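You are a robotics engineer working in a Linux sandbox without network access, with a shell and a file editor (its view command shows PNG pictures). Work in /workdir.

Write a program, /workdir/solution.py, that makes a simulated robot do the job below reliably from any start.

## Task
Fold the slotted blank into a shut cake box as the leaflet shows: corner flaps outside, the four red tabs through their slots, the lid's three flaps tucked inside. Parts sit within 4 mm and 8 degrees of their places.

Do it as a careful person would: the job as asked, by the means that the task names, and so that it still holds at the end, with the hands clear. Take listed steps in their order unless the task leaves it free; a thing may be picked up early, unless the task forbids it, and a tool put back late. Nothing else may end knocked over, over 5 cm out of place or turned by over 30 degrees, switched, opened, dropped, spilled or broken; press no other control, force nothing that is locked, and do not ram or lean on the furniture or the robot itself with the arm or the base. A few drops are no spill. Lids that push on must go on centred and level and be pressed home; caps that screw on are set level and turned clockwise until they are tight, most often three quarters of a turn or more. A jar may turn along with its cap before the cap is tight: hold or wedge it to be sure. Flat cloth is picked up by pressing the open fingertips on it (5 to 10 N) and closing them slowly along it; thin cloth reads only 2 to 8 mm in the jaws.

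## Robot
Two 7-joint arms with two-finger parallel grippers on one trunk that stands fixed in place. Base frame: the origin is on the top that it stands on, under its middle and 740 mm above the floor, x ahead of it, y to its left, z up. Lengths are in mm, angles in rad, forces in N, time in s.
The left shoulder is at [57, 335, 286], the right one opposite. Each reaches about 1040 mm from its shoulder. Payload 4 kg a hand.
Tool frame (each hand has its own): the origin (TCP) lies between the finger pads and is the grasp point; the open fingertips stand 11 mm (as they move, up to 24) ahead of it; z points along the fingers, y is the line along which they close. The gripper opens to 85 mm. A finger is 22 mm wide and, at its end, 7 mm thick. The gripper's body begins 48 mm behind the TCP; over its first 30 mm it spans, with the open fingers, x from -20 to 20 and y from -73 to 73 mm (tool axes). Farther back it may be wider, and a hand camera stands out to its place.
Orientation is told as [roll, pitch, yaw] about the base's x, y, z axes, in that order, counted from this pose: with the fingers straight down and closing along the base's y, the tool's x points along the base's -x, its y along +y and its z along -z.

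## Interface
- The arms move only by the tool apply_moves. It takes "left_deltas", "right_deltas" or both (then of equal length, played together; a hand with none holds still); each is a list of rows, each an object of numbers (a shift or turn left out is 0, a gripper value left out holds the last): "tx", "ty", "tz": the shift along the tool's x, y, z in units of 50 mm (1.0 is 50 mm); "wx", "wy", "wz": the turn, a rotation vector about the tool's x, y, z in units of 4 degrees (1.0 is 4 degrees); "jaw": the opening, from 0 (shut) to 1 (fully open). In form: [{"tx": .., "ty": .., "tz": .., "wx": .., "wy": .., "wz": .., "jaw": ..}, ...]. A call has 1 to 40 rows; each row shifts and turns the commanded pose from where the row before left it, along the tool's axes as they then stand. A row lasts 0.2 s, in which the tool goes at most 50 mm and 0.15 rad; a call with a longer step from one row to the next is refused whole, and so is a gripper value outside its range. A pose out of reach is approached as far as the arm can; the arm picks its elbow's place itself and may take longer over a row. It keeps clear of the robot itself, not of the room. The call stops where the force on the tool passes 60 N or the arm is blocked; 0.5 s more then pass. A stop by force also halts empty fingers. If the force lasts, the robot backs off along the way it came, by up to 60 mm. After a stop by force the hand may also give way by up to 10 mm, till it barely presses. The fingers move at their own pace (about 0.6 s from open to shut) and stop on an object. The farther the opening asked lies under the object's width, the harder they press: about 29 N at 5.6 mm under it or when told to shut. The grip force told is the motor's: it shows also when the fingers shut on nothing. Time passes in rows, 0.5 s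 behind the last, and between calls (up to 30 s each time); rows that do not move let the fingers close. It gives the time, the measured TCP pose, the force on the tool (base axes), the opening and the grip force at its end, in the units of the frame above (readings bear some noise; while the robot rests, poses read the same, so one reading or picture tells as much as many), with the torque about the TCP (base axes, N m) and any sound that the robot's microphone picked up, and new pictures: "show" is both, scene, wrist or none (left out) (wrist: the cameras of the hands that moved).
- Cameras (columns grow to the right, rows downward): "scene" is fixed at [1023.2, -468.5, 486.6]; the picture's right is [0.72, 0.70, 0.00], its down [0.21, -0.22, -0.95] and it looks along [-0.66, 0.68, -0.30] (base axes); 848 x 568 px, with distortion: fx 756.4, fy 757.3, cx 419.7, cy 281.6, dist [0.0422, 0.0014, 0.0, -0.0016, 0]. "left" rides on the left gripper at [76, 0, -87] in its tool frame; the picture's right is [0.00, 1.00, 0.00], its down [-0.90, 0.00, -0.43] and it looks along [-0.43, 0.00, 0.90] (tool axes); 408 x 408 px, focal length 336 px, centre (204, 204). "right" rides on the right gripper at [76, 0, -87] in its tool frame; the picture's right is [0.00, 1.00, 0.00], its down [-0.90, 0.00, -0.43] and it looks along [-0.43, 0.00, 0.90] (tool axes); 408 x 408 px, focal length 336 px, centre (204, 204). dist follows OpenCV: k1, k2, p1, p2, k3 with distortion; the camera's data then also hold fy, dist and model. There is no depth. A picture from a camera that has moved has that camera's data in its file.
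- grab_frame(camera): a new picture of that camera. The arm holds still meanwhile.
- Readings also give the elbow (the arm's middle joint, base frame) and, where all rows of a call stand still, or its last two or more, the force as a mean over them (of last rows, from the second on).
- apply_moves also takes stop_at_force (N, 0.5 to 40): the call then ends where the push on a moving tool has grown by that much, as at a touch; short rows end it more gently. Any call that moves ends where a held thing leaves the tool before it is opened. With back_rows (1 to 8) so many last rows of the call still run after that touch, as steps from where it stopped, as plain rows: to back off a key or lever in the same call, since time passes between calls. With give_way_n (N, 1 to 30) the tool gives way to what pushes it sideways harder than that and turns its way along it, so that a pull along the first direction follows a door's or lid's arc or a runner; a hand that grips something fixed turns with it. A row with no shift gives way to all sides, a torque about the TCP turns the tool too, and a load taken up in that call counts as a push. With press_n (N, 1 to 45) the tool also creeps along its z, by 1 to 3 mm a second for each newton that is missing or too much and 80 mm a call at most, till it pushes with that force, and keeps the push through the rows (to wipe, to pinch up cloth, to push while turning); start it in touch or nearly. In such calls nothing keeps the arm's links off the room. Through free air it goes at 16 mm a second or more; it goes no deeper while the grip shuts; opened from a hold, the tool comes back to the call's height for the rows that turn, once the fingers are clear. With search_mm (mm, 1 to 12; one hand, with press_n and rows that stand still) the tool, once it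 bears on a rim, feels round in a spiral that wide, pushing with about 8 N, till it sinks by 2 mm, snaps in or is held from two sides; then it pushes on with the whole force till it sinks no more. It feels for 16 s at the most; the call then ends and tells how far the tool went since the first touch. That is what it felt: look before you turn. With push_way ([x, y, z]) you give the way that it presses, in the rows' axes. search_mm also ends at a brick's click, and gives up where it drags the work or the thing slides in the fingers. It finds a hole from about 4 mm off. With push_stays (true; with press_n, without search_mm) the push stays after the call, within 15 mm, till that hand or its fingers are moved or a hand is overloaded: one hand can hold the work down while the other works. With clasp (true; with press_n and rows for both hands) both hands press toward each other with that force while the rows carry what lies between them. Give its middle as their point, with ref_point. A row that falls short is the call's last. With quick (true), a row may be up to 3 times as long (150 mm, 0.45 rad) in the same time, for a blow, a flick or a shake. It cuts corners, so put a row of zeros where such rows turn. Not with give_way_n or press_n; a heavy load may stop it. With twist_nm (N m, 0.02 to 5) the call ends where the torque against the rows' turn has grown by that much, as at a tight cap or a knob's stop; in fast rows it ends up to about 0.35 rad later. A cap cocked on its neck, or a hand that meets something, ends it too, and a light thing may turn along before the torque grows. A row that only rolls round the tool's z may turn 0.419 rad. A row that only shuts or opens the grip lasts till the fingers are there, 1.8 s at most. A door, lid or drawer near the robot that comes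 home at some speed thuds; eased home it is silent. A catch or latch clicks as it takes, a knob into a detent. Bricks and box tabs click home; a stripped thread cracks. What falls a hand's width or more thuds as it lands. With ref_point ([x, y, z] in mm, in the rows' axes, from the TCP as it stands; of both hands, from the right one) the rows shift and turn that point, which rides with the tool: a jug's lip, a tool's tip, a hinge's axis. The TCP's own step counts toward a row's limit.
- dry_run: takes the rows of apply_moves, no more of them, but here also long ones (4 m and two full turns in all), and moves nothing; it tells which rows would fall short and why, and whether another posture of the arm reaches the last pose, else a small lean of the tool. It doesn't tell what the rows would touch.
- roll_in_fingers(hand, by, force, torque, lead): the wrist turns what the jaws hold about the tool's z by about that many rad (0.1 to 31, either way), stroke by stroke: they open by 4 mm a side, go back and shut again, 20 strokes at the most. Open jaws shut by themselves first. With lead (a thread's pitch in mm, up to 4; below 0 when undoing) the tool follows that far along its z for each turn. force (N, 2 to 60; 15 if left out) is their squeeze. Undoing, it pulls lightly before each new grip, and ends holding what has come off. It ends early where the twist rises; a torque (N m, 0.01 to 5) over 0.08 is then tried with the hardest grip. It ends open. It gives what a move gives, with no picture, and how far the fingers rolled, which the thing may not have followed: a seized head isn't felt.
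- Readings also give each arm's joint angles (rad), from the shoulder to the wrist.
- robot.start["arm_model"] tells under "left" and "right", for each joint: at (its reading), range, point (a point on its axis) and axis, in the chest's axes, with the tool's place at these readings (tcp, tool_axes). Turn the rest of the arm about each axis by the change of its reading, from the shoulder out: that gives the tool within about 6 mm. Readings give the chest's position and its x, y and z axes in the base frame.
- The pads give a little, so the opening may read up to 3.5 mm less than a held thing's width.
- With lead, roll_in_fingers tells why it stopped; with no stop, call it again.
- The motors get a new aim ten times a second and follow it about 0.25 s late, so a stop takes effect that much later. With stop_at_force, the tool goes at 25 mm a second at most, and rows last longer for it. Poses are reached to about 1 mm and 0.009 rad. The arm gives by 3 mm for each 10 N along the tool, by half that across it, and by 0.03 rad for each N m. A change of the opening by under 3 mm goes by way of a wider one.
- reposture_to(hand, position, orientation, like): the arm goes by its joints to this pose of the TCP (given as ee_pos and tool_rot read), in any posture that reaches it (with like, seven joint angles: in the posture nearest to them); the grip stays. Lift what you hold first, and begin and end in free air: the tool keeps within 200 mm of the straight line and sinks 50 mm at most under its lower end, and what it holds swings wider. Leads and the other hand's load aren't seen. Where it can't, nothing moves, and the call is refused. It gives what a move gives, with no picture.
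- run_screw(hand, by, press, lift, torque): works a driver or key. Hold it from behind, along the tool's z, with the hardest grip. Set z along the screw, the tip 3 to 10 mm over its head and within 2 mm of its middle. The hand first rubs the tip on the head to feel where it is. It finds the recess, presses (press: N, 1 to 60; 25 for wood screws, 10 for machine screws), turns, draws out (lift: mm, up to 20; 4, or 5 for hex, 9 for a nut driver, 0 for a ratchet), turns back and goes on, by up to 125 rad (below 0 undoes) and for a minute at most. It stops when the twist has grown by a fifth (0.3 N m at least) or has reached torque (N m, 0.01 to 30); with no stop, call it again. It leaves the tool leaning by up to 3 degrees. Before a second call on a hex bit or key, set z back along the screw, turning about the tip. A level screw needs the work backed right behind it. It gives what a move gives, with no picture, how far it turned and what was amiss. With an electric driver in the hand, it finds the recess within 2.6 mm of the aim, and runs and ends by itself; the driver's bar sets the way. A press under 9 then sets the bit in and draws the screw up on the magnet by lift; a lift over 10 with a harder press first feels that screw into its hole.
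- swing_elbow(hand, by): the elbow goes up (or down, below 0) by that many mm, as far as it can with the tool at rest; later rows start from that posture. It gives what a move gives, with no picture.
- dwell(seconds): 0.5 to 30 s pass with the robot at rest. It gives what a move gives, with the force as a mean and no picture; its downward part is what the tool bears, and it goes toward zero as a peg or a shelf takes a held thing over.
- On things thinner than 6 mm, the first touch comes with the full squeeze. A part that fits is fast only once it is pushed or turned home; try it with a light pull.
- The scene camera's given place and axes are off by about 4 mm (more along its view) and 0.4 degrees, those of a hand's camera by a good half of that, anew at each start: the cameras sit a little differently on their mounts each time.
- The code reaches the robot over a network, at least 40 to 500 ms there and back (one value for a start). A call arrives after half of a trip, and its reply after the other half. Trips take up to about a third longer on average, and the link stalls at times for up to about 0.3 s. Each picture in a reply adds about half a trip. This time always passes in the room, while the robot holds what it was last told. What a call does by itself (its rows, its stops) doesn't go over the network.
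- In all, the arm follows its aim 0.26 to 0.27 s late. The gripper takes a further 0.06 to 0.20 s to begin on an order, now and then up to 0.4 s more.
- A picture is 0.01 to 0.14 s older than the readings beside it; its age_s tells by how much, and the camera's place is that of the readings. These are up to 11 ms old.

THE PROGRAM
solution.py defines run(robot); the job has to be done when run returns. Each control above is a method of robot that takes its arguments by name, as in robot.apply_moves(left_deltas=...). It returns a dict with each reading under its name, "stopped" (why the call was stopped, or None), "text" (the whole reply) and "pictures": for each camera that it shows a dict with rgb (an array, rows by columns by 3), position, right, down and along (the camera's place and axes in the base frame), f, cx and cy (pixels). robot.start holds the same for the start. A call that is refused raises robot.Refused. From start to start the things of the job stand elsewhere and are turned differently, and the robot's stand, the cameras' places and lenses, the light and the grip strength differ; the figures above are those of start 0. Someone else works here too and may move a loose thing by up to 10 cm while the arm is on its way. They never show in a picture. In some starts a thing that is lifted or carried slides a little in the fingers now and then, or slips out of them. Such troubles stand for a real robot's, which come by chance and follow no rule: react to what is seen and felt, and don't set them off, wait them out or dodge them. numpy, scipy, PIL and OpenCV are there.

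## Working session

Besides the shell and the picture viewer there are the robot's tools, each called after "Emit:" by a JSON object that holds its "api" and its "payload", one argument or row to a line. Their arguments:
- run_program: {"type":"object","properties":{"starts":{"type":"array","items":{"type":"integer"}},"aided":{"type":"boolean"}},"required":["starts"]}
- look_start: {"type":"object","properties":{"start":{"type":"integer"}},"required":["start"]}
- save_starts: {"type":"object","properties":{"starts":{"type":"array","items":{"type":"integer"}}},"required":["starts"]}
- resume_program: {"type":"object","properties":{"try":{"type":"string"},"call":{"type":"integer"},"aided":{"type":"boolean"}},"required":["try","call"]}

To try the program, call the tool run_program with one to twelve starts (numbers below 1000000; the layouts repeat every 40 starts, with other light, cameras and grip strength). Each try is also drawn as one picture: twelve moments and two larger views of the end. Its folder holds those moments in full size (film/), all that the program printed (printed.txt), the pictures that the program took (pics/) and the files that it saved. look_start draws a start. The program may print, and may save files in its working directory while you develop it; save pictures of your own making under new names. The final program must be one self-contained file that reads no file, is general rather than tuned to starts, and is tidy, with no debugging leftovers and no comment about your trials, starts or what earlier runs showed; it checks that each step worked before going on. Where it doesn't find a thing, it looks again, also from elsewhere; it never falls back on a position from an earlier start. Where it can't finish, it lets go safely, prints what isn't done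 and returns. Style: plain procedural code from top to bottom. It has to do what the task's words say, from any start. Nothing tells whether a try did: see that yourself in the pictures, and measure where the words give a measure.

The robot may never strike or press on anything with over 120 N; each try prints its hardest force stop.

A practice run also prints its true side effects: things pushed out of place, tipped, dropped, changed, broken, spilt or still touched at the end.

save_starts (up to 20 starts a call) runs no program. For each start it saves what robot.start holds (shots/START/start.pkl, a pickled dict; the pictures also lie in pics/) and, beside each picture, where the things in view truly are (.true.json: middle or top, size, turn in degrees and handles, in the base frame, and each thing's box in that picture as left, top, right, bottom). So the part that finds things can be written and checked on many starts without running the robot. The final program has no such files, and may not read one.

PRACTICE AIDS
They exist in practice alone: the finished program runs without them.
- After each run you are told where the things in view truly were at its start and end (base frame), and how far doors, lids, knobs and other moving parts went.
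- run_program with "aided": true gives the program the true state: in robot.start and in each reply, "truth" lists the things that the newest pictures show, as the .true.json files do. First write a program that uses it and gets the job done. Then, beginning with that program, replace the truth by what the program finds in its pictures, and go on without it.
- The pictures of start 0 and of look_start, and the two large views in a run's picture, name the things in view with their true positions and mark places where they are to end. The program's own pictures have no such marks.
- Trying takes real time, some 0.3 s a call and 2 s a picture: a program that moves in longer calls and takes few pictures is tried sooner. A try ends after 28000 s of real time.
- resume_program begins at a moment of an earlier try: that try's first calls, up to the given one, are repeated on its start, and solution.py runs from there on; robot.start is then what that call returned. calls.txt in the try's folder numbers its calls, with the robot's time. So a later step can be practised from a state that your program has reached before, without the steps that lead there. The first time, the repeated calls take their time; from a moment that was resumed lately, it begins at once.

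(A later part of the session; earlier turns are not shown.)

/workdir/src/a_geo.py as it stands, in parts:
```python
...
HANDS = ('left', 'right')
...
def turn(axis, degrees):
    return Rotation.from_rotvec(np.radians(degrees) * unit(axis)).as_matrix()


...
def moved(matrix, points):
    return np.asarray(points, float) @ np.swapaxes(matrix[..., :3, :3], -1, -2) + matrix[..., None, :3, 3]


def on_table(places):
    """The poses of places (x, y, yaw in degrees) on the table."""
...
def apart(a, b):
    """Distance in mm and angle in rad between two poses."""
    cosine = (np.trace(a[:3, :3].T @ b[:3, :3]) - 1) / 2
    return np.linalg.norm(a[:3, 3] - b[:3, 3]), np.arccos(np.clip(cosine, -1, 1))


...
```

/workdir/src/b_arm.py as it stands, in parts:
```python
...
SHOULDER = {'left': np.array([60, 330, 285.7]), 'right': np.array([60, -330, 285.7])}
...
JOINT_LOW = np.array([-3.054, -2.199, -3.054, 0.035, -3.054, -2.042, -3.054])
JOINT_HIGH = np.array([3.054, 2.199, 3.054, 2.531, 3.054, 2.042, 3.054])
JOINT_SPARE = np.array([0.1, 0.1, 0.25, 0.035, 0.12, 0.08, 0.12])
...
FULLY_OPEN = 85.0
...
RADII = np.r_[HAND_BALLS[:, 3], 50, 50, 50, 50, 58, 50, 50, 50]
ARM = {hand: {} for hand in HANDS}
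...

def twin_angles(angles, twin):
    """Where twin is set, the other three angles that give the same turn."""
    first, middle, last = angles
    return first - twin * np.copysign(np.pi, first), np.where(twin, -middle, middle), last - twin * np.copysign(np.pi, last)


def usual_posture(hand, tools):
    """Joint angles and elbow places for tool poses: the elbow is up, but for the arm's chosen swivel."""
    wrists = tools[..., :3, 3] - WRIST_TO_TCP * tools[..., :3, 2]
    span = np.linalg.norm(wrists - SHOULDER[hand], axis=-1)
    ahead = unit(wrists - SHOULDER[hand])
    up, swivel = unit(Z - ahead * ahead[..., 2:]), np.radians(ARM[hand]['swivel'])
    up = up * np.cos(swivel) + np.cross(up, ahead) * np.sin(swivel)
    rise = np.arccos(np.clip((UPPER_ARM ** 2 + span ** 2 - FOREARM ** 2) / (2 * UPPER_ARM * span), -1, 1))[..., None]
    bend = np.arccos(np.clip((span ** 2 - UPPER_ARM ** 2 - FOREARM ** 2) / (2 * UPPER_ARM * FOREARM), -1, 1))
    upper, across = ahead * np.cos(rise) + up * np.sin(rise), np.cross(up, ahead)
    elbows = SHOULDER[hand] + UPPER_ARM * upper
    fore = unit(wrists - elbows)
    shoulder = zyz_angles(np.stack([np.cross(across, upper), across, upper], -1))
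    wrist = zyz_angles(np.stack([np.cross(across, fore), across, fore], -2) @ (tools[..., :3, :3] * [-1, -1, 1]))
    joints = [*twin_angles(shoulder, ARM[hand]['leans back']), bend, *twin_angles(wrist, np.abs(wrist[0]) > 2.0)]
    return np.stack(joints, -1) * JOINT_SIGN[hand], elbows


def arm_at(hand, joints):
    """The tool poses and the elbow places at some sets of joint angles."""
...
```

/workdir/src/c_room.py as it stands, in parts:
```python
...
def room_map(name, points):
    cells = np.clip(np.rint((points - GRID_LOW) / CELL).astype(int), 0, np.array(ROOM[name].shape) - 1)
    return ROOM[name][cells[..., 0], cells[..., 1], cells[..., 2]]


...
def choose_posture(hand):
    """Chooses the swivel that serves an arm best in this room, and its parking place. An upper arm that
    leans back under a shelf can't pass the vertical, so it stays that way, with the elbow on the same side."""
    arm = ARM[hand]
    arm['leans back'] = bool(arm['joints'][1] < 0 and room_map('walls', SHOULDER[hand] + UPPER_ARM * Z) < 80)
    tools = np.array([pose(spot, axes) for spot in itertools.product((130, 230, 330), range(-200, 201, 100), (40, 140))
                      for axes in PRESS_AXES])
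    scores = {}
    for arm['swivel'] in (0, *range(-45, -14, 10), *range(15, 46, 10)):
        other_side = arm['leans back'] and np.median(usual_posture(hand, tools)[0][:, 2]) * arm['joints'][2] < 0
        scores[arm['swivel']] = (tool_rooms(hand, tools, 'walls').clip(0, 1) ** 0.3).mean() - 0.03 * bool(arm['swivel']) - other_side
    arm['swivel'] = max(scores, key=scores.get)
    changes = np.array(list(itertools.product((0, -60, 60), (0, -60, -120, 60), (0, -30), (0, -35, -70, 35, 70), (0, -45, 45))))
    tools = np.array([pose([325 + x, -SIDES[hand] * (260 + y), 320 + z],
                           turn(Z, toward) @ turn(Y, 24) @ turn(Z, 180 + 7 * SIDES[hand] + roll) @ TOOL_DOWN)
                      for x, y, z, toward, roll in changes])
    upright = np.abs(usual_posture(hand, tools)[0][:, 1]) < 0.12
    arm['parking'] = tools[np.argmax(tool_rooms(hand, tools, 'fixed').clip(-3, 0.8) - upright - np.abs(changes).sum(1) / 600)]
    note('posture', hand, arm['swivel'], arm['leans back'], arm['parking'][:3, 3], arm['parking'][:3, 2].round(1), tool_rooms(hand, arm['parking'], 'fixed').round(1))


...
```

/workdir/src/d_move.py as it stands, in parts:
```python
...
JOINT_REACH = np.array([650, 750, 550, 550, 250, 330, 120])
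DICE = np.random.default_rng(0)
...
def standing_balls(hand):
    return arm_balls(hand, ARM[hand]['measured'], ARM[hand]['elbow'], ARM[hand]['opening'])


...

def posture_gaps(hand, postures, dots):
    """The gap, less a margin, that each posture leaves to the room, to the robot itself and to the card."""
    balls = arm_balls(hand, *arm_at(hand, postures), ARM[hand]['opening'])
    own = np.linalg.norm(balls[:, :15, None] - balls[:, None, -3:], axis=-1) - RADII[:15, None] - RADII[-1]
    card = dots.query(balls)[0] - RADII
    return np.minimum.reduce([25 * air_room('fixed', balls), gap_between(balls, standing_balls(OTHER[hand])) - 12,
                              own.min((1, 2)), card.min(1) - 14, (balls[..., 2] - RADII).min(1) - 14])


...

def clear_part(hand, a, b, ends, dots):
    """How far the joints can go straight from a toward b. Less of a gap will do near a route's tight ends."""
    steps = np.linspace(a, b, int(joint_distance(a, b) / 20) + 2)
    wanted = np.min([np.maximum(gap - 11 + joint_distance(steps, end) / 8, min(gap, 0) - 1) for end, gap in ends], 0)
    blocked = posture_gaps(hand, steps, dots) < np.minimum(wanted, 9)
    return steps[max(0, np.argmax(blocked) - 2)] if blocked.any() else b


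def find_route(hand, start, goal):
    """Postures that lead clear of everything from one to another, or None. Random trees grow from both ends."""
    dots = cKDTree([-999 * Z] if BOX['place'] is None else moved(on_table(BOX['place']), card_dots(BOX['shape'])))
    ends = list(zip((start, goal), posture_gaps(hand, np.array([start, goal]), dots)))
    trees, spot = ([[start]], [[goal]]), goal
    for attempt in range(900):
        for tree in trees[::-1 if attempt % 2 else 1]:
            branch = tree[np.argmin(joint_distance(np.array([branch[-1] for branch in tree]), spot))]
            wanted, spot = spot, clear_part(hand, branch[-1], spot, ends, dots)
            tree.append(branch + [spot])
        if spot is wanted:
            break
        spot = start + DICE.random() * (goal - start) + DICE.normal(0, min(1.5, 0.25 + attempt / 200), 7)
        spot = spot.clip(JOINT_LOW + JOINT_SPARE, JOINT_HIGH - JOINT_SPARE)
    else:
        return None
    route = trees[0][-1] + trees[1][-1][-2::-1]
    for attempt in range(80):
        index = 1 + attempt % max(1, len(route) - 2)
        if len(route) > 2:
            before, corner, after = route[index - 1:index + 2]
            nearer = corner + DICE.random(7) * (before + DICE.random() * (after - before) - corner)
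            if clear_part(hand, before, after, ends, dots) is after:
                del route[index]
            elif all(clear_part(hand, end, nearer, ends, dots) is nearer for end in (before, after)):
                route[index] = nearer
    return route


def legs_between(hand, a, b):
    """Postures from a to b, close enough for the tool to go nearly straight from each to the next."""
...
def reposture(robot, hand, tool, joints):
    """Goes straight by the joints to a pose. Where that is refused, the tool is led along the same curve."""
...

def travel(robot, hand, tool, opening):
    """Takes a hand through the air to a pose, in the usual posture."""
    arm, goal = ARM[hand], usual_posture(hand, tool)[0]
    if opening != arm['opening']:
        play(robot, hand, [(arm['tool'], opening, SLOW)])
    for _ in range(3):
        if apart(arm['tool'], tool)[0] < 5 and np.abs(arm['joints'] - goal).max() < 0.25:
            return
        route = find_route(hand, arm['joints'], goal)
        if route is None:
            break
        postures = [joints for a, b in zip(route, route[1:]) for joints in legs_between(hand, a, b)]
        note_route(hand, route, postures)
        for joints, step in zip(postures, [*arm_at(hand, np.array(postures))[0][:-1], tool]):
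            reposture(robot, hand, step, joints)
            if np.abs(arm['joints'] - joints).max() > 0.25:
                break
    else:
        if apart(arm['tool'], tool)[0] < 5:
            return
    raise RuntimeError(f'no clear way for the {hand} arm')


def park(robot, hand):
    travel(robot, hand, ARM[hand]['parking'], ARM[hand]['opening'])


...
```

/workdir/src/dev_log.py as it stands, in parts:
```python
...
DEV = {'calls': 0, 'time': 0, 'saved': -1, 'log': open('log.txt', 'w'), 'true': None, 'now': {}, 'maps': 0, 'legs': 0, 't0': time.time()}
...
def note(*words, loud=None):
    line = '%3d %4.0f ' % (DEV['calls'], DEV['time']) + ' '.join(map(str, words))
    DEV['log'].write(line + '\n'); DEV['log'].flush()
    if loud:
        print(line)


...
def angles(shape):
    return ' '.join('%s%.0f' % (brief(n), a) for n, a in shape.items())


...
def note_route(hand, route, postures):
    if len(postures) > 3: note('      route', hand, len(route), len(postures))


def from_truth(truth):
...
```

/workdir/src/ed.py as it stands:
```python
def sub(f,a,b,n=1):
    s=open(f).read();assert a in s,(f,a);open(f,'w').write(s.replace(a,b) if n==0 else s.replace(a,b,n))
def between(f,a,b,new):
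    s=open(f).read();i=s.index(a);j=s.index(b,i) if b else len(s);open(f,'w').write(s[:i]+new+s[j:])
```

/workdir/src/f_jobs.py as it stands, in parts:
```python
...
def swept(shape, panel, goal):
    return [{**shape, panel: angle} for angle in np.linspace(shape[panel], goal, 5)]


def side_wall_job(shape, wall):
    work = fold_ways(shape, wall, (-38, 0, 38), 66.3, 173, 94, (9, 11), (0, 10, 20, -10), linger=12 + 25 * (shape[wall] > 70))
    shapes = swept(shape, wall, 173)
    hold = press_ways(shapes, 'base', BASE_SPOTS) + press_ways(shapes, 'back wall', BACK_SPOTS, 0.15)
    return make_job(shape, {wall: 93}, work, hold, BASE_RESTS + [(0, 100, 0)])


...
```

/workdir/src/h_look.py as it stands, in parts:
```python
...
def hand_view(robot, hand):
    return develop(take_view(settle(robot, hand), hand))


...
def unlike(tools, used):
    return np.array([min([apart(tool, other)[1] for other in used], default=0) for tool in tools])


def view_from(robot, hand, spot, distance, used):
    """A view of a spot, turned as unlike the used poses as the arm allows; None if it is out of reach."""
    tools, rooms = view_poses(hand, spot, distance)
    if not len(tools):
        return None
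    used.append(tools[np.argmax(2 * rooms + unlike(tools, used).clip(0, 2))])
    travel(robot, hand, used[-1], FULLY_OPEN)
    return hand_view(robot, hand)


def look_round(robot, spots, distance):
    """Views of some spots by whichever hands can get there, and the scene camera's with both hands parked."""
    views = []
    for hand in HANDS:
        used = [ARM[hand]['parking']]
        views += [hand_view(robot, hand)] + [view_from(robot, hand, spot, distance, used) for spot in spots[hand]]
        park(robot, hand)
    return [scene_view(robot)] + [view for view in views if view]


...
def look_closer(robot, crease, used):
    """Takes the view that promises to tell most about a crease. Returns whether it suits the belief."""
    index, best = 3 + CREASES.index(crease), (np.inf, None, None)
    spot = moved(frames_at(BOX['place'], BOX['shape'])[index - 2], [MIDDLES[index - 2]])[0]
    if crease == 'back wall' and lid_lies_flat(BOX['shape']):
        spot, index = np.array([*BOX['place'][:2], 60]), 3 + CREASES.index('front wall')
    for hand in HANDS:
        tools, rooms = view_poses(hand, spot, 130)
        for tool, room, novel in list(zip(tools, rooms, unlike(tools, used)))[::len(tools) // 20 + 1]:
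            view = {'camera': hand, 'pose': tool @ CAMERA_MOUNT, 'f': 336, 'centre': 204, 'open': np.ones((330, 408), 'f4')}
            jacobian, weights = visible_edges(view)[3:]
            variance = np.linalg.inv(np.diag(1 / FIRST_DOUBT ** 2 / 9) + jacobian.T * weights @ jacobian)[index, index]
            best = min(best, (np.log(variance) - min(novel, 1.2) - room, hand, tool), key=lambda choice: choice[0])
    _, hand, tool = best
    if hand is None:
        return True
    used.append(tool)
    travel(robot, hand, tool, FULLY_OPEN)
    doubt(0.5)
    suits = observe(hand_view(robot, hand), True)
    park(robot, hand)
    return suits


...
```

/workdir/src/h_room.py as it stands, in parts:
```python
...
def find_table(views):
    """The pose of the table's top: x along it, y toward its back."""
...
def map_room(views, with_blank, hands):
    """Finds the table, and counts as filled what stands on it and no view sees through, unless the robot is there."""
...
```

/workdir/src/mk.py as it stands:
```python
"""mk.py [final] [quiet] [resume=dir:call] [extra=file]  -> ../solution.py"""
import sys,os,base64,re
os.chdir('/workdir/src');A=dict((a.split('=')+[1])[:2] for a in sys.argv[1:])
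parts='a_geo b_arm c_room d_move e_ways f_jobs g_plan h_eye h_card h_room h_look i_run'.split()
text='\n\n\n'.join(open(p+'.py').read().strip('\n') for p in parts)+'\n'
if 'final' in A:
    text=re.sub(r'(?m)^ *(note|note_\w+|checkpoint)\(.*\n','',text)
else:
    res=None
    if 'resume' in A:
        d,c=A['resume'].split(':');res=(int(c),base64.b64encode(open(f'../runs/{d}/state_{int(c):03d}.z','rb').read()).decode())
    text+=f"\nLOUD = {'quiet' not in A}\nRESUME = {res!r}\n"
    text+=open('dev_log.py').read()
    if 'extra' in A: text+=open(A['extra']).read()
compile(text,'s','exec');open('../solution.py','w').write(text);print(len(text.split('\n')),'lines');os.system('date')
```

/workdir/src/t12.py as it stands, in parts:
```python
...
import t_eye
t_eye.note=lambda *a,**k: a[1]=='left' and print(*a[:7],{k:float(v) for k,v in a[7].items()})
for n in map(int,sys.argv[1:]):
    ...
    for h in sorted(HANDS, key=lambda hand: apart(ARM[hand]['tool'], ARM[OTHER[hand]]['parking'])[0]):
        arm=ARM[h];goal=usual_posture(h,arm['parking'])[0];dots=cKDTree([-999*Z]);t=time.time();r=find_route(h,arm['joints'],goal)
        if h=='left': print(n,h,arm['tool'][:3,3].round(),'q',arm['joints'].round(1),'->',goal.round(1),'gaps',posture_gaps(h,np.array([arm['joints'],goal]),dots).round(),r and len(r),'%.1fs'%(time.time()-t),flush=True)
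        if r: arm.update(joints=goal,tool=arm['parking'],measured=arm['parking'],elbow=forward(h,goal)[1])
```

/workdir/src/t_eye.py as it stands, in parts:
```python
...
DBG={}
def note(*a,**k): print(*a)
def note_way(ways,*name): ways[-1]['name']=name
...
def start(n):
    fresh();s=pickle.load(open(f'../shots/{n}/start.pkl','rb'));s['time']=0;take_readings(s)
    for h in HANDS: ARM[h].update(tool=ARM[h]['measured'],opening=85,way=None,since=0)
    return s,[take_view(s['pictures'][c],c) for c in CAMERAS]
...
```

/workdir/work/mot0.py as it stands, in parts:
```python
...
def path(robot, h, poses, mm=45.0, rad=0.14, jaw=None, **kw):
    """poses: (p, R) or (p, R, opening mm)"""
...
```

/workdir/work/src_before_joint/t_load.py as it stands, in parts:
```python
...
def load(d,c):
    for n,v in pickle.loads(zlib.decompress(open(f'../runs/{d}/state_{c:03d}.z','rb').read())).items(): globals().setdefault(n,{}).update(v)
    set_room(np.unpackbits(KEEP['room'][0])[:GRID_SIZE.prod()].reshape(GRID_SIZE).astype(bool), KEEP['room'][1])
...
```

View /workdir/work/v.png

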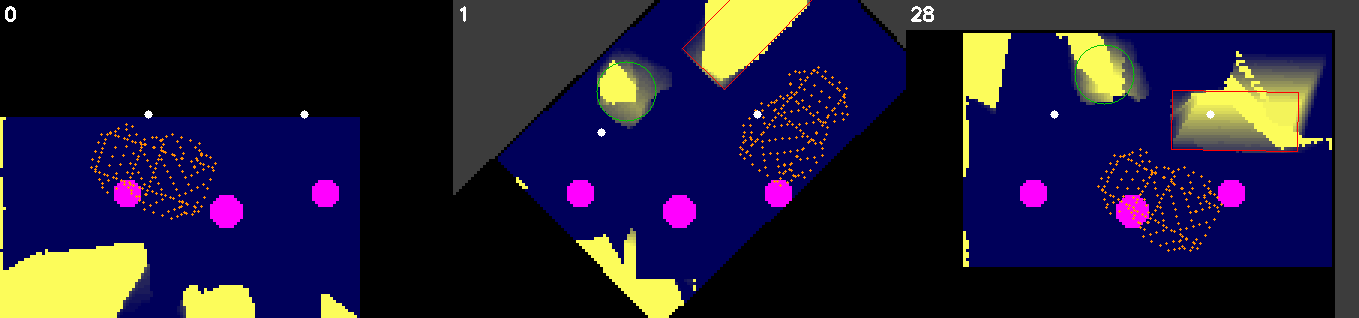

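```bash
cd /workdir/src; python - <<'E'
from ed import *
sub('c_room.py',"""        other_side = arm['leans back'] and np.median(usual_posture(hand, tools)[0][:, 2]) * arm['joints'][2] < 0
""","")
sub('c_room.py'," - other_side","")
sub('c_room.py',"so it stays that way, with the elbow on the same side.","so it stays that way.")
sub('b_arm.py',"""def twin_angles(angles, twin):
    \"\"\"Where twin is set, the other three angles that give the same turn.\"\"\"
    first, middle, last = angles
    return first - twin * np.copysign(np.pi, first), np.where(twin, -middle, middle), last - twin * np.copysign(np.pi, last)
""","""def twin_angles(angles, twin, signs):
    \"\"\"Where twin is set, the other three angles that give the same turn, with the outer two turned by these signs.\"\"\"
    first, middle, last = angles
    return first - twin * np.copysign(np.pi, signs[0]), np.where(twin, -middle, middle), last - twin * np.copysign(np.pi, signs[-1])
""")
sub('b_arm.py',"""    joints = [*twin_angles(shoulder, ARM[hand]['leans back']), bend, *twin_angles(wrist, np.abs(wrist[0]) > 2.0)]
""","""    joints = [*twin_angles(shoulder, ARM[hand]['leans back'], (swivel, -swivel)), bend,
              *twin_angles(wrist, np.abs(wrist[0]) > 2.0, wrist)]
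""")
sub('d_move.py',"DICE.normal(0, min(1.5, 0.25 + attempt / 200), 7)","DICE.normal(0, min(1.0, 0.3 + attempt / 200), 7) * DICE.random(7) ** 2")
sub('t12.py',"print(*a[:7],{k:float(v) for k,v in a[7].items()})","print(*a)")
sub('t12.py',"t=time.time();r=find_route(h,arm['joints'],goal)","t=time.time();rs=[find_route(h,arm['joints'],goal) for _ in range(5)];r=rs[0]")
sub('t12.py',"r and len(r)","[r and len(r) for r in rs]")
E
(OMP_NUM_THREADS=1 python t12.py 9 1 7 > ../work/o1.txt 2>&1 &) ; OMP_NUM_THREADS=1 python t12.py 36 38 49 47 > ../work/o2.txt 2>&1; sleep 5; cat ../work/o1.txt ../work/o2.txt | cut -c1-250
```

```text
posture left -35 True [325. 260. 320.] [-0.1  0.4 -0.9] 0.8
9 left [374. 336. 320.] q [ 1.9 -0.5  1.3  1.8  0.5  1.5  2.5] -> [-1.6 -0.4 -1.7  1.7 -0.1  1.5  1.3] gaps [-32.  27.] [None, None, None, None, None] 16.5s
posture left -25 True [265. 260. 320.] [-0.1  0.4 -0.9] 0.9
1 left [373. 336. 320.] q [-2.  -0.7 -1.2  1.8 -0.6  1.7 -2.2] -> [-1.2 -0.3 -1.5  1.9  0.   1.5  1.1] gaps [ 4. 23.] [2, 2, 2, 2, 2] 0.0s
posture left -35 True [325. 200. 320.] [-0.3  0.2 -0.9] 0.8
7 left [364. 258. 320.] q [-1.7 -0.6 -1.3  1.8 -0.5  1.5 -2.6] -> [-1.9 -0.5 -1.9  1.6 -0.2  1.8  0.7] gaps [-7. 23.] [3, 3, 3, 3, 3] 0.9s
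posture left -35 True [325. 260. 320.] [-0.1  0.4 -0.9] 0.8
36 left [374. 336. 320.] q [ 1.9 -0.5  1.3  1.8  0.5  1.5  2.5] -> [-1.6 -0.4 -1.7  1.7 -0.1  1.5  1.3] gaps [-32.  27.] [None, None, None, None, None] 13.8s
posture left -35 True [325. 200. 320.] [-0.3  0.2 -0.9] 0.8
38 left [364. 258. 320.] q [-1.6 -0.4 -1.4  1.8 -0.4  1.4 -2.8] -> [-1.9 -0.5 -1.9  1.6 -0.2  1.8  0.7] gaps [ 1. 23.] [3, 3, 3, 3, 3] 0.6s
posture left -35 True [325. 260. 320.] [-0.1  0.4 -0.9] 0.8
49 left [374. 335. 320.] q [-2.  -0.7 -1.2  1.8 -0.6  1.6 -2.3] -> [-1.6 -0.4 -1.7  1.7 -0.1  1.5  1.3] gaps [-23.  29.] [3, 3, 3, 3, 4] 1.4s
posture left -35 True [325. 200. 320.] [-0.3  0.2 -0.9] 0.8
47 left [364. 258. 320.] q [-1.7 -0.5 -1.3  1.8 -0.5  1.5 -2.7] -> [-1.9 -0.5 -1.9  1.6 -0.2  1.8  0.7] gaps [ 7. 23.] [3, 3, 3, 3, 3] 0.8s
```

```bash
cd /workdir/src; cat > t14.py <<'E'
sys_argv=1
import sys;sys.argv=['x','9'];exec(open('t12.py').read().replace('range(5)','range(1)'))
h='left';dots=cKDTree([-999*Z]);rng=np.random.default_rng(0)
for q1 in np.arange(2,-1.7,-.4):
    Q=np.c_[np.full(6000,q1),rng.uniform(-1.2,-.3,6000),rng.uniform(-1.8,1.8,6000),rng.uniform(1.4,2.49,6000),rng.uniform(-1,1,6000),rng.uniform(0,1.96,6000),rng.uniform(-2.9,2.9,6000)]
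    g=posture_gaps(h,Q,dots);print('%.1f'%q1,'free %.3f'%(g>9).mean(),g.max().round(),Q[g.argmax()].round(1),Q[g>9].mean(0).round(1),Q[g>9].std(0).round(1))
E
python t14.py
```

```text
posture left -35 True [325. 260. 320.] [-0.1  0.4 -0.9] 0.8
9 left [374. 336. 320.] q [ 1.9 -0.5  1.3  1.8  0.5  1.5  2.5] -> [-1.6 -0.4 -1.7  1.7 -0.1  1.5  1.3] gaps [-32.  27.] [None] 2.3s
2.0 free 0.018 13.0 [ 2.  -0.5  0.8  2.4 -0.2  0.6  2.3] [ 2.  -0.5 -0.   2.2 -0.1  0.9 -0.3] [0.  0.  0.8 0.2 0.6 0.6 1.8]
1.6 free 0.002 11.0 [ 1.6 -0.4  0.2  2.4  0.2  1.1 -1.5] [ 1.6 -0.5  0.   2.2  0.1  1.2 -0.5] [0.  0.  0.5 0.2 0.6 0.4 1.3]
1.2 free 0.101 41.0 [ 1.2 -1.1 -0.8  1.9 -1.   0.9  2.5] [ 1.2 -1.1 -0.8  2.   0.   0.9  0. ] [0.  0.1 0.6 0.3 0.6 0.6 1.6]
0.8 free 0.242 61.0 [ 0.8 -1.  -1.7  1.6  0.3  1.8  0.3] [ 0.8 -0.8 -0.8  2.  -0.   1.   0.1] [0.  0.2 0.7 0.3 0.6 0.6 1.7]
0.4 free 0.249 60.0 [ 0.4 -1.  -1.5  1.6 -0.3  0.3  2.8] [ 0.4 -0.8 -0.7  2.  -0.   1.   0. ] [0.  0.2 0.7 0.3 0.6 0.6 1.7]
0.0 free 0.272 61.0 [ 0.  -0.6 -0.5  2.2 -0.2  0.1 -1. ] [ 0.  -0.8 -0.3  2.  -0.   1.  -0. ] [0.  0.2 1.  0.3 0.6 0.6 1.7]
-0.4 free 0.316 71.0 [-0.4 -0.5 -1.4  1.6 -0.5  1.4 -1.3] [-0.4 -0.8 -0.   2.  -0.   1.1 -0. ] [0.  0.2 1.1 0.3 0.6 0.6 1.7]
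-0.8 free 0.316 71.0 [-0.8 -0.5 -1.5  2.   0.8  1.9  0.8] [-0.8 -0.8  0.3  2.   0.   1.1 -0.1] [0.  0.2 1.2 0.3 0.6 0.6 1.7]
-1.2 free 0.165 71.0 [-1.2 -0.5  1.   2.4 -0.6  0.1 -1.6] [-1.2 -0.6  0.4  2.   0.   1.   0. ] [0.  0.1 1.2 0.3 0.6 0.6 1.7]
-1.6 free 0.258 78.0 [-1.6 -1.1 -1.4  1.5  0.2  1.8  0.2] [-1.6 -0.8  0.4  2.   0.   1.1 -0. ] [0.  0.2 0.9 0.3 0.6 0.6 1.7]
```

```bash
cd /workdir/src; python - <<'E'
from ed import *
sub('d_move.py',"def clear_part(hand, a, b, ends, dots):","def clear_part(hand, a, b, ends, dots, margin):")
sub('d_move.py',"np.minimum(wanted, 9)","np.minimum(wanted, margin)")
sub('d_move.py',"""    for attempt in range(900):
""","""    for attempt in range(1500):
        margin = max(-3, 9 - attempt // 50)
""")
sub('d_move.py',"spot, ends, dots)","spot, ends, dots, margin)")
sub('d_move.py',"after, ends, dots)","after, ends, dots, margin)")
sub('d_move.py',"nearer, ends, dots)","nearer, ends, dots, margin)")
E
(OMP_NUM_THREADS=1 python t12.py 9 > ../work/o1.txt 2>&1 &) ; OMP_NUM_THREADS=1 python t12.py 36 > ../work/o2.txt 2>&1; sleep 5; cat ../work/o1.txt ../work/o2.txt | cut -c1-250; python - <<'E'
import sys;sys.argv=['x'];exec(open('/workdir/src/t12.py').read())
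s,views=start(9);map_room(views,[],[ARM[h]['tool'][:3,3] for h in HANDS]);b=standing_balls('left');print((room_map('fixed',b)-RADII).round(),moved(np.linalg.inv(find_table(views)),b)[[12,17,22]].round())
E
```

```text
posture left -35 True [325. 260. 320.] [-0.1  0.4 -0.9] 0.8
9 left [374. 336. 320.] q [ 1.9 -0.5  1.3  1.8  0.5  1.5  2.5] -> [-1.6 -0.4 -1.7  1.7 -0.1  1.5  1.3] gaps [-32.  27.] [None, None, None, None, None] 25.4s
posture left -35 True [325. 260. 320.] [-0.1  0.4 -0.9] 0.8
36 left [374. 336. 320.] q [ 1.9 -0.5  1.3  1.8  0.5  1.5  2.5] -> [-1.6 -0.4 -1.7  1.7 -0.1  1.5  1.3] gaps [-32.  27.] [None, None, None, None, None] 21.8s
posture left -35 True [325. 260. 320.] [-0.1  0.4 -0.9] 0.8
[ -7.  13. -12.  10. -28.   8. -21.  27.  -9. -21.  56.  44. -13.  24.  59. -15. -16. -25. -19. -13. -13.  -5. -13.  37.  65.  65.] [[-165.  366.  395.]
 [-165.  365.  565.]
 [-471.  351.  638.]]
```

```bash
cd /workdir/src; cat > t14.py <<'E'
import sys;sys.argv=['x'];exec(open('t12.py').read())
exec(open('d_move.py').read().replace("    else:\n        return None\n    route","    else:\n        DBG['trees']=trees;return None\n    route").split('def posture_gaps')[1].join(['def posture_gaps','']))
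s,views=start(9);map_room(views,[],[ARM[h]['tool'][:3,3] for h in HANDS]);h='left';arm=ARM[h]
r=find_route(h,arm['joints'],usual_posture(h,arm['parking'])[0])
for t in DBG['trees']:
    Q=np.array([b[-1] for b in t]);print(len(np.unique(Q,axis=0)),Q.min(0),Q.max(0));o=np.argsort(Q[:,0]);print(Q[o[:3]],Q[o[-3:]])
E
python t14.py
```

```text
posture left -35 True [325. 260. 320.] [-0.1  0.4 -0.9] 0.8
54 [ 1.37 -0.61 -0.2   1.88 -0.33  0.56  1.11] [ 2.06 -0.33  1.53  2.5   0.72  1.67  2.7 ]
[[ 1.37 -0.4   0.57  2.03  0.49  1.27  2.4 ]
 [ 1.37 -0.4   0.57  2.03  0.49  1.27  2.4 ]
 [ 1.37 -0.4   0.57  2.03  0.49  1.27  2.4 ]] [[ 2.01 -0.59  1.45  2.09  0.6   1.38  2.39]
 [ 2.06 -0.51  0.35  1.98  0.56  1.01  2.44]
 [ 2.06 -0.51  0.35  1.98  0.56  1.01  2.44]]
330 [-1.92 -1.38 -2.36  0.38 -1.74 -0.2   0.41] [ 1.17 -0.29  0.81  2.5   1.4   1.96  2.72]
[[-1.92 -0.55 -1.56  1.96  0.06  1.6   1.32]
 [-1.75 -0.5  -1.58  1.95  0.02  1.52  1.32]
 [-1.75 -0.5  -1.58  1.95  0.02  1.52  1.32]] [[ 1.12 -0.39  0.67  1.91  0.32  1.4   2.17]
 [ 1.12 -0.39  0.67  1.91  0.32  1.4   2.17]
 [ 1.17 -1.28 -0.66  2.02  0.44  1.39  2.05]]
```

```bash
cd /workdir/src; python - <<'E'
from ed import *
between('d_move.py',"        spot = start + DICE.random() * (goal - start)","    else:\n        return None","""        if attempt % 3:
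            spot = spot + DICE.normal(0, 150, 7) / JOINT_REACH
        else:
            spot = start + DICE.random() * (goal - start) + DICE.normal(0, min(1.2, 0.3 + attempt / 200), 7)
        spot = spot.clip(JOINT_LOW + JOINT_SPARE, JOINT_HIGH - JOINT_SPARE)
""")
E
(OMP_NUM_THREADS=1 python t12.py 9 7 > ../work/o1.txt 2>&1 &) ; OMP_NUM_THREADS=1 python t12.py 36 33 > ../work/o2.txt 2>&1; sleep 5; cat ../work/o1.txt ../work/o2.txt | cut -c1-250
```

```text
posture left -35 True [325. 260. 320.] [-0.1  0.4 -0.9] 0.8
9 left [374. 336. 320.] q [ 1.9 -0.5  1.3  1.8  0.5  1.5  2.5] -> [-1.6 -0.4 -1.7  1.7 -0.1  1.5  1.3] gaps [-32.  27.] [None, None, None, None, None] 25.0s
posture left -35 True [325. 200. 320.] [-0.3  0.2 -0.9] 0.8
7 left [364. 258. 320.] q [-1.7 -0.6 -1.3  1.8 -0.5  1.5 -2.6] -> [-1.9 -0.5 -1.9  1.6 -0.2  1.8  0.7] gaps [-7. 23.] [3, 4, 3, 3, 3] 0.9s
posture left -35 True [325. 260. 320.] [-0.1  0.4 -0.9] 0.8
36 left [374. 336. 320.] q [ 1.9 -0.5  1.3  1.8  0.5  1.5  2.5] -> [-1.6 -0.4 -1.7  1.7 -0.1  1.5  1.3] gaps [-32.  27.] [None, None, None, None, None] 26.0s
posture left 0 False [325. 260. 320.] [-0.4  0.  -0.9] 0.8
33 left [455.  67. 320.] q [ 0.3  0.4 -0.4  1.3  0.2  1.4  2.4] -> [ 0.2  0.2  0.   1.6 -0.1  1.7 -0. ] gaps [43. 29.] [2, 2, 2, 2, 2] 0.0s
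```

```bash
cd /workdir/src; cat > t14.py <<'E'
import sys;sys.argv=['x'];exec(open('t12.py').read())
s,views=start(9);map_room(views,[],[ARM[h]['tool'][:3,3] for h in HANDS]);h='left';arm=ARM[h];dots=cKDTree([-999*Z]);g=find_table(views)
print(moved(np.linalg.inv(g),[SHOULDER[h]]))
for q1 in np.arange(1.9,.9,-.1):
    Q=np.array([[q1,q2,0,2.3,0,1.2,1] for q2 in np.arange(-.3,-1.3,-.05)]);print('%.1f'%q1,posture_gaps(h,Q,dots).round().astype(int),moved(np.linalg.inv(g),arm_at(h,Q)[1])[4].round())
cv2.imwrite('../work/v.png',np.hstack([cv2.resize(pickle.load(open(f'../shots/{n}/start.pkl','rb'))['pictures']['scene']['rgb'][...,::-1],(848,568)) for n in (7,47)]))
E
python t14.py
```

```text
posture left -35 True [325. 260. 320.] [-0.1  0.4 -0.9] 0.8
[[-382.92  139.77  285.7 ]]
1.9 [ -17   -7    3   13   11   -3  -17  -31  -53  -57  -79  -85  -99 -107 -121 -135 -135 -142 -156 -163] [-472.  321.  655.]
1.8 [ -17   -7    3   13   18   11   -3  -25  -31  -53  -57  -71  -79  -93  -99 -114 -128 -128 -135 -142] [-489.  311.  655.]
1.7 [ -17   -7    3   13   11   -3  -17  -25  -39  -39  -53  -57  -77  -74  -85  -93  -99 -107 -114 -121] [-506.  300.  655.]
1.6 [-17  -7   3  11  -3 -17 -31 -39 -53 -67 -71 -71 -71 -57 -57 -67 -71 -79 -85 -93] [-521.  287.  655.]
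1.5 [-17  -7   3  -3 -17 -39 -53 -57 -67 -67 -57 -57 -57 -50 -34 -39 -45 -53 -57 -67] [-535.  272.  655.]
1.4 [-17  -7  -2 -16 -30 -47 -53 -57 -53 -45 -50 -37 -32 -30 -20 -18 -25 -25 -31 -31] [-548.  256.  655.]
1.3 [-17  -7  -8 -26 -30 -39 -43 -43 -43 -32 -30 -20 -18  -9  -1  -2  -2   4  -3   5] [-559.  239.  655.]
1.2 [-17  -7  -5 -22 -31 -26 -26 -26 -20 -18 -10  -1   2   5   5  -2  -2   8   8   8] [-568.  221.  655.]
1.1 [-17  -7  -8 -12 -20 -18 -10  -9  -5   2   3   3   5   5   5  -2  -2   8   8   8] [-575.  202.  655.]
1.0 [-17  -7  -3  -2  -3  -3   4  11  14  14   4   4   5   5   5  -2  -2   8   8   8] [-580.  183.  655.]
```

View /workdir/work/v.png

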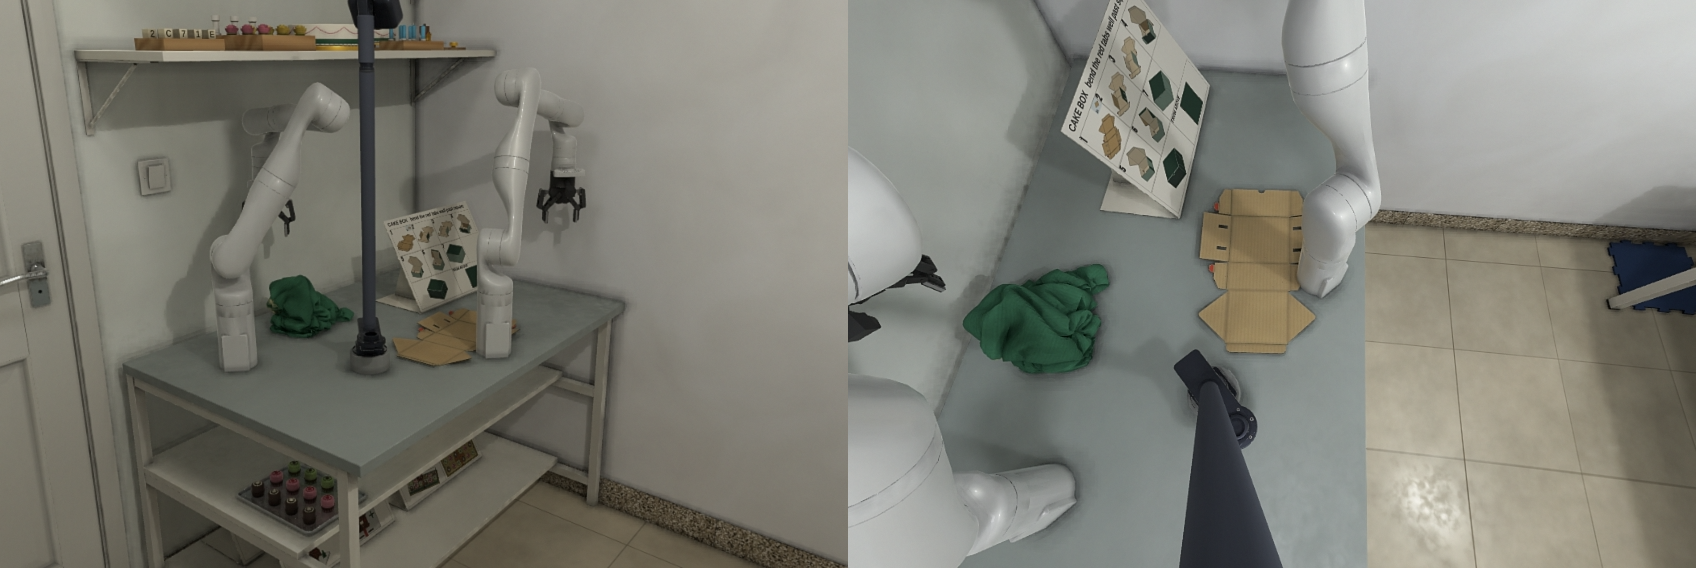

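```bash
cd /workdir/src; sed -i 's/margin = max(-3, 9 - attempt \/\/ 50)/margin = max(-10, 9 - attempt \/\/ 40)/' d_move.py; python t12.py 9 | cut -c1-200; cd ../runs; for s in 0 1 14 28 33; do echo "== $s"; grep -A7 -E "loosen|_tab_|tab_job" 032_start$s/log.txt | grep -vE "^--|heard|calib|resync" | grep -E "job|way|stock|inspect" | cut -c1-170 | awk 'NR<=34'; done | grep -A4 -E "==|loosen" | cut -c9-
```

```text
posture left -35 True [325. 260. 320.] [-0.1  0.4 -0.9] 0.8
9 left [374. 336. 320.] q [ 1.9 -0.5  1.3  1.8  0.5  1.5  2.5] -> [-1.6 -0.4 -1.7  1.7 -0.1  1.5  1.3] gaps [-32.  27.] [5, 5, 4, 6, 3] 8.1s

 tab_job front right tab right 1.06
   way left base [-32. -31.   0.] [ 0.   0.3 -1. ] F [-1. -1. 25.]
   way right 0 -16 1 F [-1.  1. -0.]
     inspect right moved [0.  0.1 0.  0. ] {'frcf': 5.6, 'frt': 89.9, 'fw': 10.1}

 loosen_flap_job back right corner flap right 1.34
   way left base [-32.  -7.   0.] [-0.  -0.3 -1. ] F [-0.  0. 18.]
   way right 36 -8 32 -1 F [ 1. -0. -1.]
     inspect right moved [0.1 0.1 0.1 0. ] {'brcf': 50.0, 'brt': 31.0}
 loosen_flap_job back left corner flap right 1.31
   way left base [-32.  -7.   0.] [-0.  -0.3 -1. ] F [-0. -0. 18.]
   way right 36 6 32 1 F [-0. -0.  0.]
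     inspect right moved [-0.4  0.1 -0.1  0.1] {'blcf': 48.4}
 front_corner_job front right corner flap right 1.19



 tab_job back right tab left 1.37
   way right base [ 0.  0. -2.] [ 0.  0. -1.] F [ 5. -1. 20.]
   way left 0 32 1 F [-1. -0. -1.]
     inspect left moved [-0.8  2.9  0.8  0. ] {'brcf': 8.6, 'brt': 85.0}

 loosen_flap_job back left corner flap left 1.46
   way right base [32. 38. -2.] [ 0.  0. -1.] F [ 5.  0. 20.]
   way left 36 0 32 1 F [-0.  0.  0.]
 loosen_flap_job back right corner flap right 0.99
   way left base [-32.  32.   2.] [-0.  -0.6 -0.8] F [ 1.  3. 24.]
   way right 36 6 32 1 F [ 1. -0.  0.]
     inspect right moved [-0.4  1.   0.1  0.1] {'brcf': 47.3}
   way right right wall 15 18 1 F [-0. -1. -1.]


 tab_job front right tab right 1.41
   way left base [-10.  38.   1.] [-0.3  0.  -1. ] F [-2. -4. 22.]
   way right 0 -16 1 F [0. 0. 1.]
     inspect right moved [0.  0.2 0.  0.1] {'frcf': 5.1, 'frt': 89.3, 'fw': 9.8}

 loosen_flap_job back left corner flap left 1.37
   way right base [  0. -38.  -2.] [ 0.  0. -1.] F [ 6.  0. 19.]
   way left 36 0 32 1 F [-1.  5. 22.]
     inspect left moved [-1.3 -0.5 -1.2 -0. ] {'blcf': 32.7, 'blt': 60.6}
 loosen_flap_job back left corner flap left 1.56
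   way right base [32. 38. -2.] [ 0.  0. -1.] F [ 6. -1. 22.]
   way left 36 6 32 1 F [0. 0. 1.]
     inspect left moved [ 0.   0.8 -0.1  0.1] {'blcf': 50.9}
 loosen_flap_job back right corner flap left 1.32
   way right base [-10.   0.   1.] [-0.3  0.  -1. ] F [ 6.  2. 21.]
   way left 36 -8 16 1 F [ 1. -0.  0.]
     inspect left moved [-0.6  1.5  0.1  0. ] {'brcf': 48.1, 'brt': 58.6}
     inspect right moved [ 0.6 -2.3  0.1 -0. ] {}


 tab_job back left tab right 1.44
   way left base [  0. -38.  -2.] [ 0.  0. -1.] F [ 1.  2. 21.]
   way right 0 0 1 F [1. 0. 1.]
     inspect right moved [ 0.1 -0.2 -0.2 -0. ] {'blcf': 7.3, 'blt': 88.6}

 loosen_flap_job back left corner flap right 1.42
   way left base [-32. -38.  -2.] [ 0.  0. -1.] F [ 4.  2. 21.]
   way right 36 0 16 -1 F [-0.  1.  1.]
     inspect right moved [ 0.9  0.1 -0.4 -0. ] {'blcf': 49.3}
 loosen_flap_job back right corner flap right 1.43
   way left base [  0. -38.  -2.] [ 0.  0. -1.] F [ 3.  2. 23.]
   way right 36 0 16 1 F [1. 0. 1.]
     inspect right moved [ 0.9 -0.5  0.1 -0. ] {'brcf': 49.3, 'brt': 67.2}
 front_corner_job front right corner flap left 1.35
```

```bash
cd /workdir/src; python - <<'E'
from ed import *
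# travel that may find no route
sub('d_move.py','''def travel(robot, hand, tool, opening):
    """Takes a hand through the air to a pose, in the usual posture."""''','''def try_travel(robot, hand, tool, opening):
    """Takes a hand through the air to a pose, in the usual posture. Returns whether there was a way."""''')
between('d_move.py',"        if apart(arm['tool'], tool)[0] < 5 and np.abs","def park(","""        if apart(arm['tool'], tool)[0] < 5 and np.abs(arm['joints'] - goal).max() < 0.25:
            break
        route = find_route(hand, arm['joints'], goal)
        if route is None:
            return False
        postures = [joints for a, b in zip(route, route[1:]) for joints in legs_between(hand, a, b)]
        note_route(hand, route, postures)
        for joints, step in zip(postures, [*arm_at(hand, np.array(postures))[0][:-1], tool]):
            reposture(robot, hand, step, joints)
            if np.abs(arm['joints'] - joints).max() > 0.25:
                break
    return apart(arm['tool'], tool)[0] < 5


def travel(robot, hand, tool, opening):
    if not try_travel(robot, hand, tool, opening):
        raise RuntimeError(f'no clear way for the {hand} arm')


""")
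between('h_look.py',"    if not len(tools):\n        return None","def look_round","""    for tool in tools[np.argsort(-2 * rooms - unlike(tools, used).clip(0, 2))[:3]]:
        if try_travel(robot, hand, tool, FULLY_OPEN):
            used.append(tool)
            return hand_view(robot, hand)
    return None


""")
sub('h_look.py',"""    if hand is None:
        return True
    used.append(tool)
    travel(robot, hand, tool, FULLY_OPEN)
""","""    used += [tool] * bool(hand)
    if not hand or not try_travel(robot, hand, tool, FULLY_OPEN):
        return True
""")
# strokes
sub('f_jobs.py',"66.3, 173, 94,","66.3, 166, 92,")
sub('f_jobs.py',"swept(shape, wall, 173)","swept(shape, wall, 166)")
sub('f_jobs.py',"{wall: 93}","{wall: 92}")
E
cat > x_loosen.py <<'E'


plain_next, plain_play = next_step, play


def next_step(shape, tired=()):
    make, parts = plain_next({**shape, 'left wall': 90, 'right wall': 90, 'front left tab': 85, 'front right tab': 85}, tired)
    DEV['make'] = make.__name__
    return (make, parts) if make in (tab_job, loosen_flap_job) else (None, [])


def coming_stages(jobs):
    return [jobs]


def play(robot, hand, path, **options):
    way = ARM[hand].get('way')
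    if options or not way or way['press'] is not None or len(path) < 5 or len(way.get('name', ())) != 4:
        return plain_play(robot, hand, path, **options)
    for k in range(0, len(path), 3):
        reply = plain_play(robot, hand, path[k:k + 3], show='wrist')
        from_truth(reply['truth'])
        tip = moved(np.linalg.inv(on_table(DEV['true'][:3])) @ ARM[hand]['measured'], [[0, 0, 24]])[0]
        note('        step', k, tip.round(1), angles({n: a for n, a in sorted(DEV['now'].items()) if n.startswith('back')}), ARM[hand]['force'].round())
    return reply
E
python mk.py extra=x_loosen.py
```

```text
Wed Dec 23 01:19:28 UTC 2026
2187 lines
```

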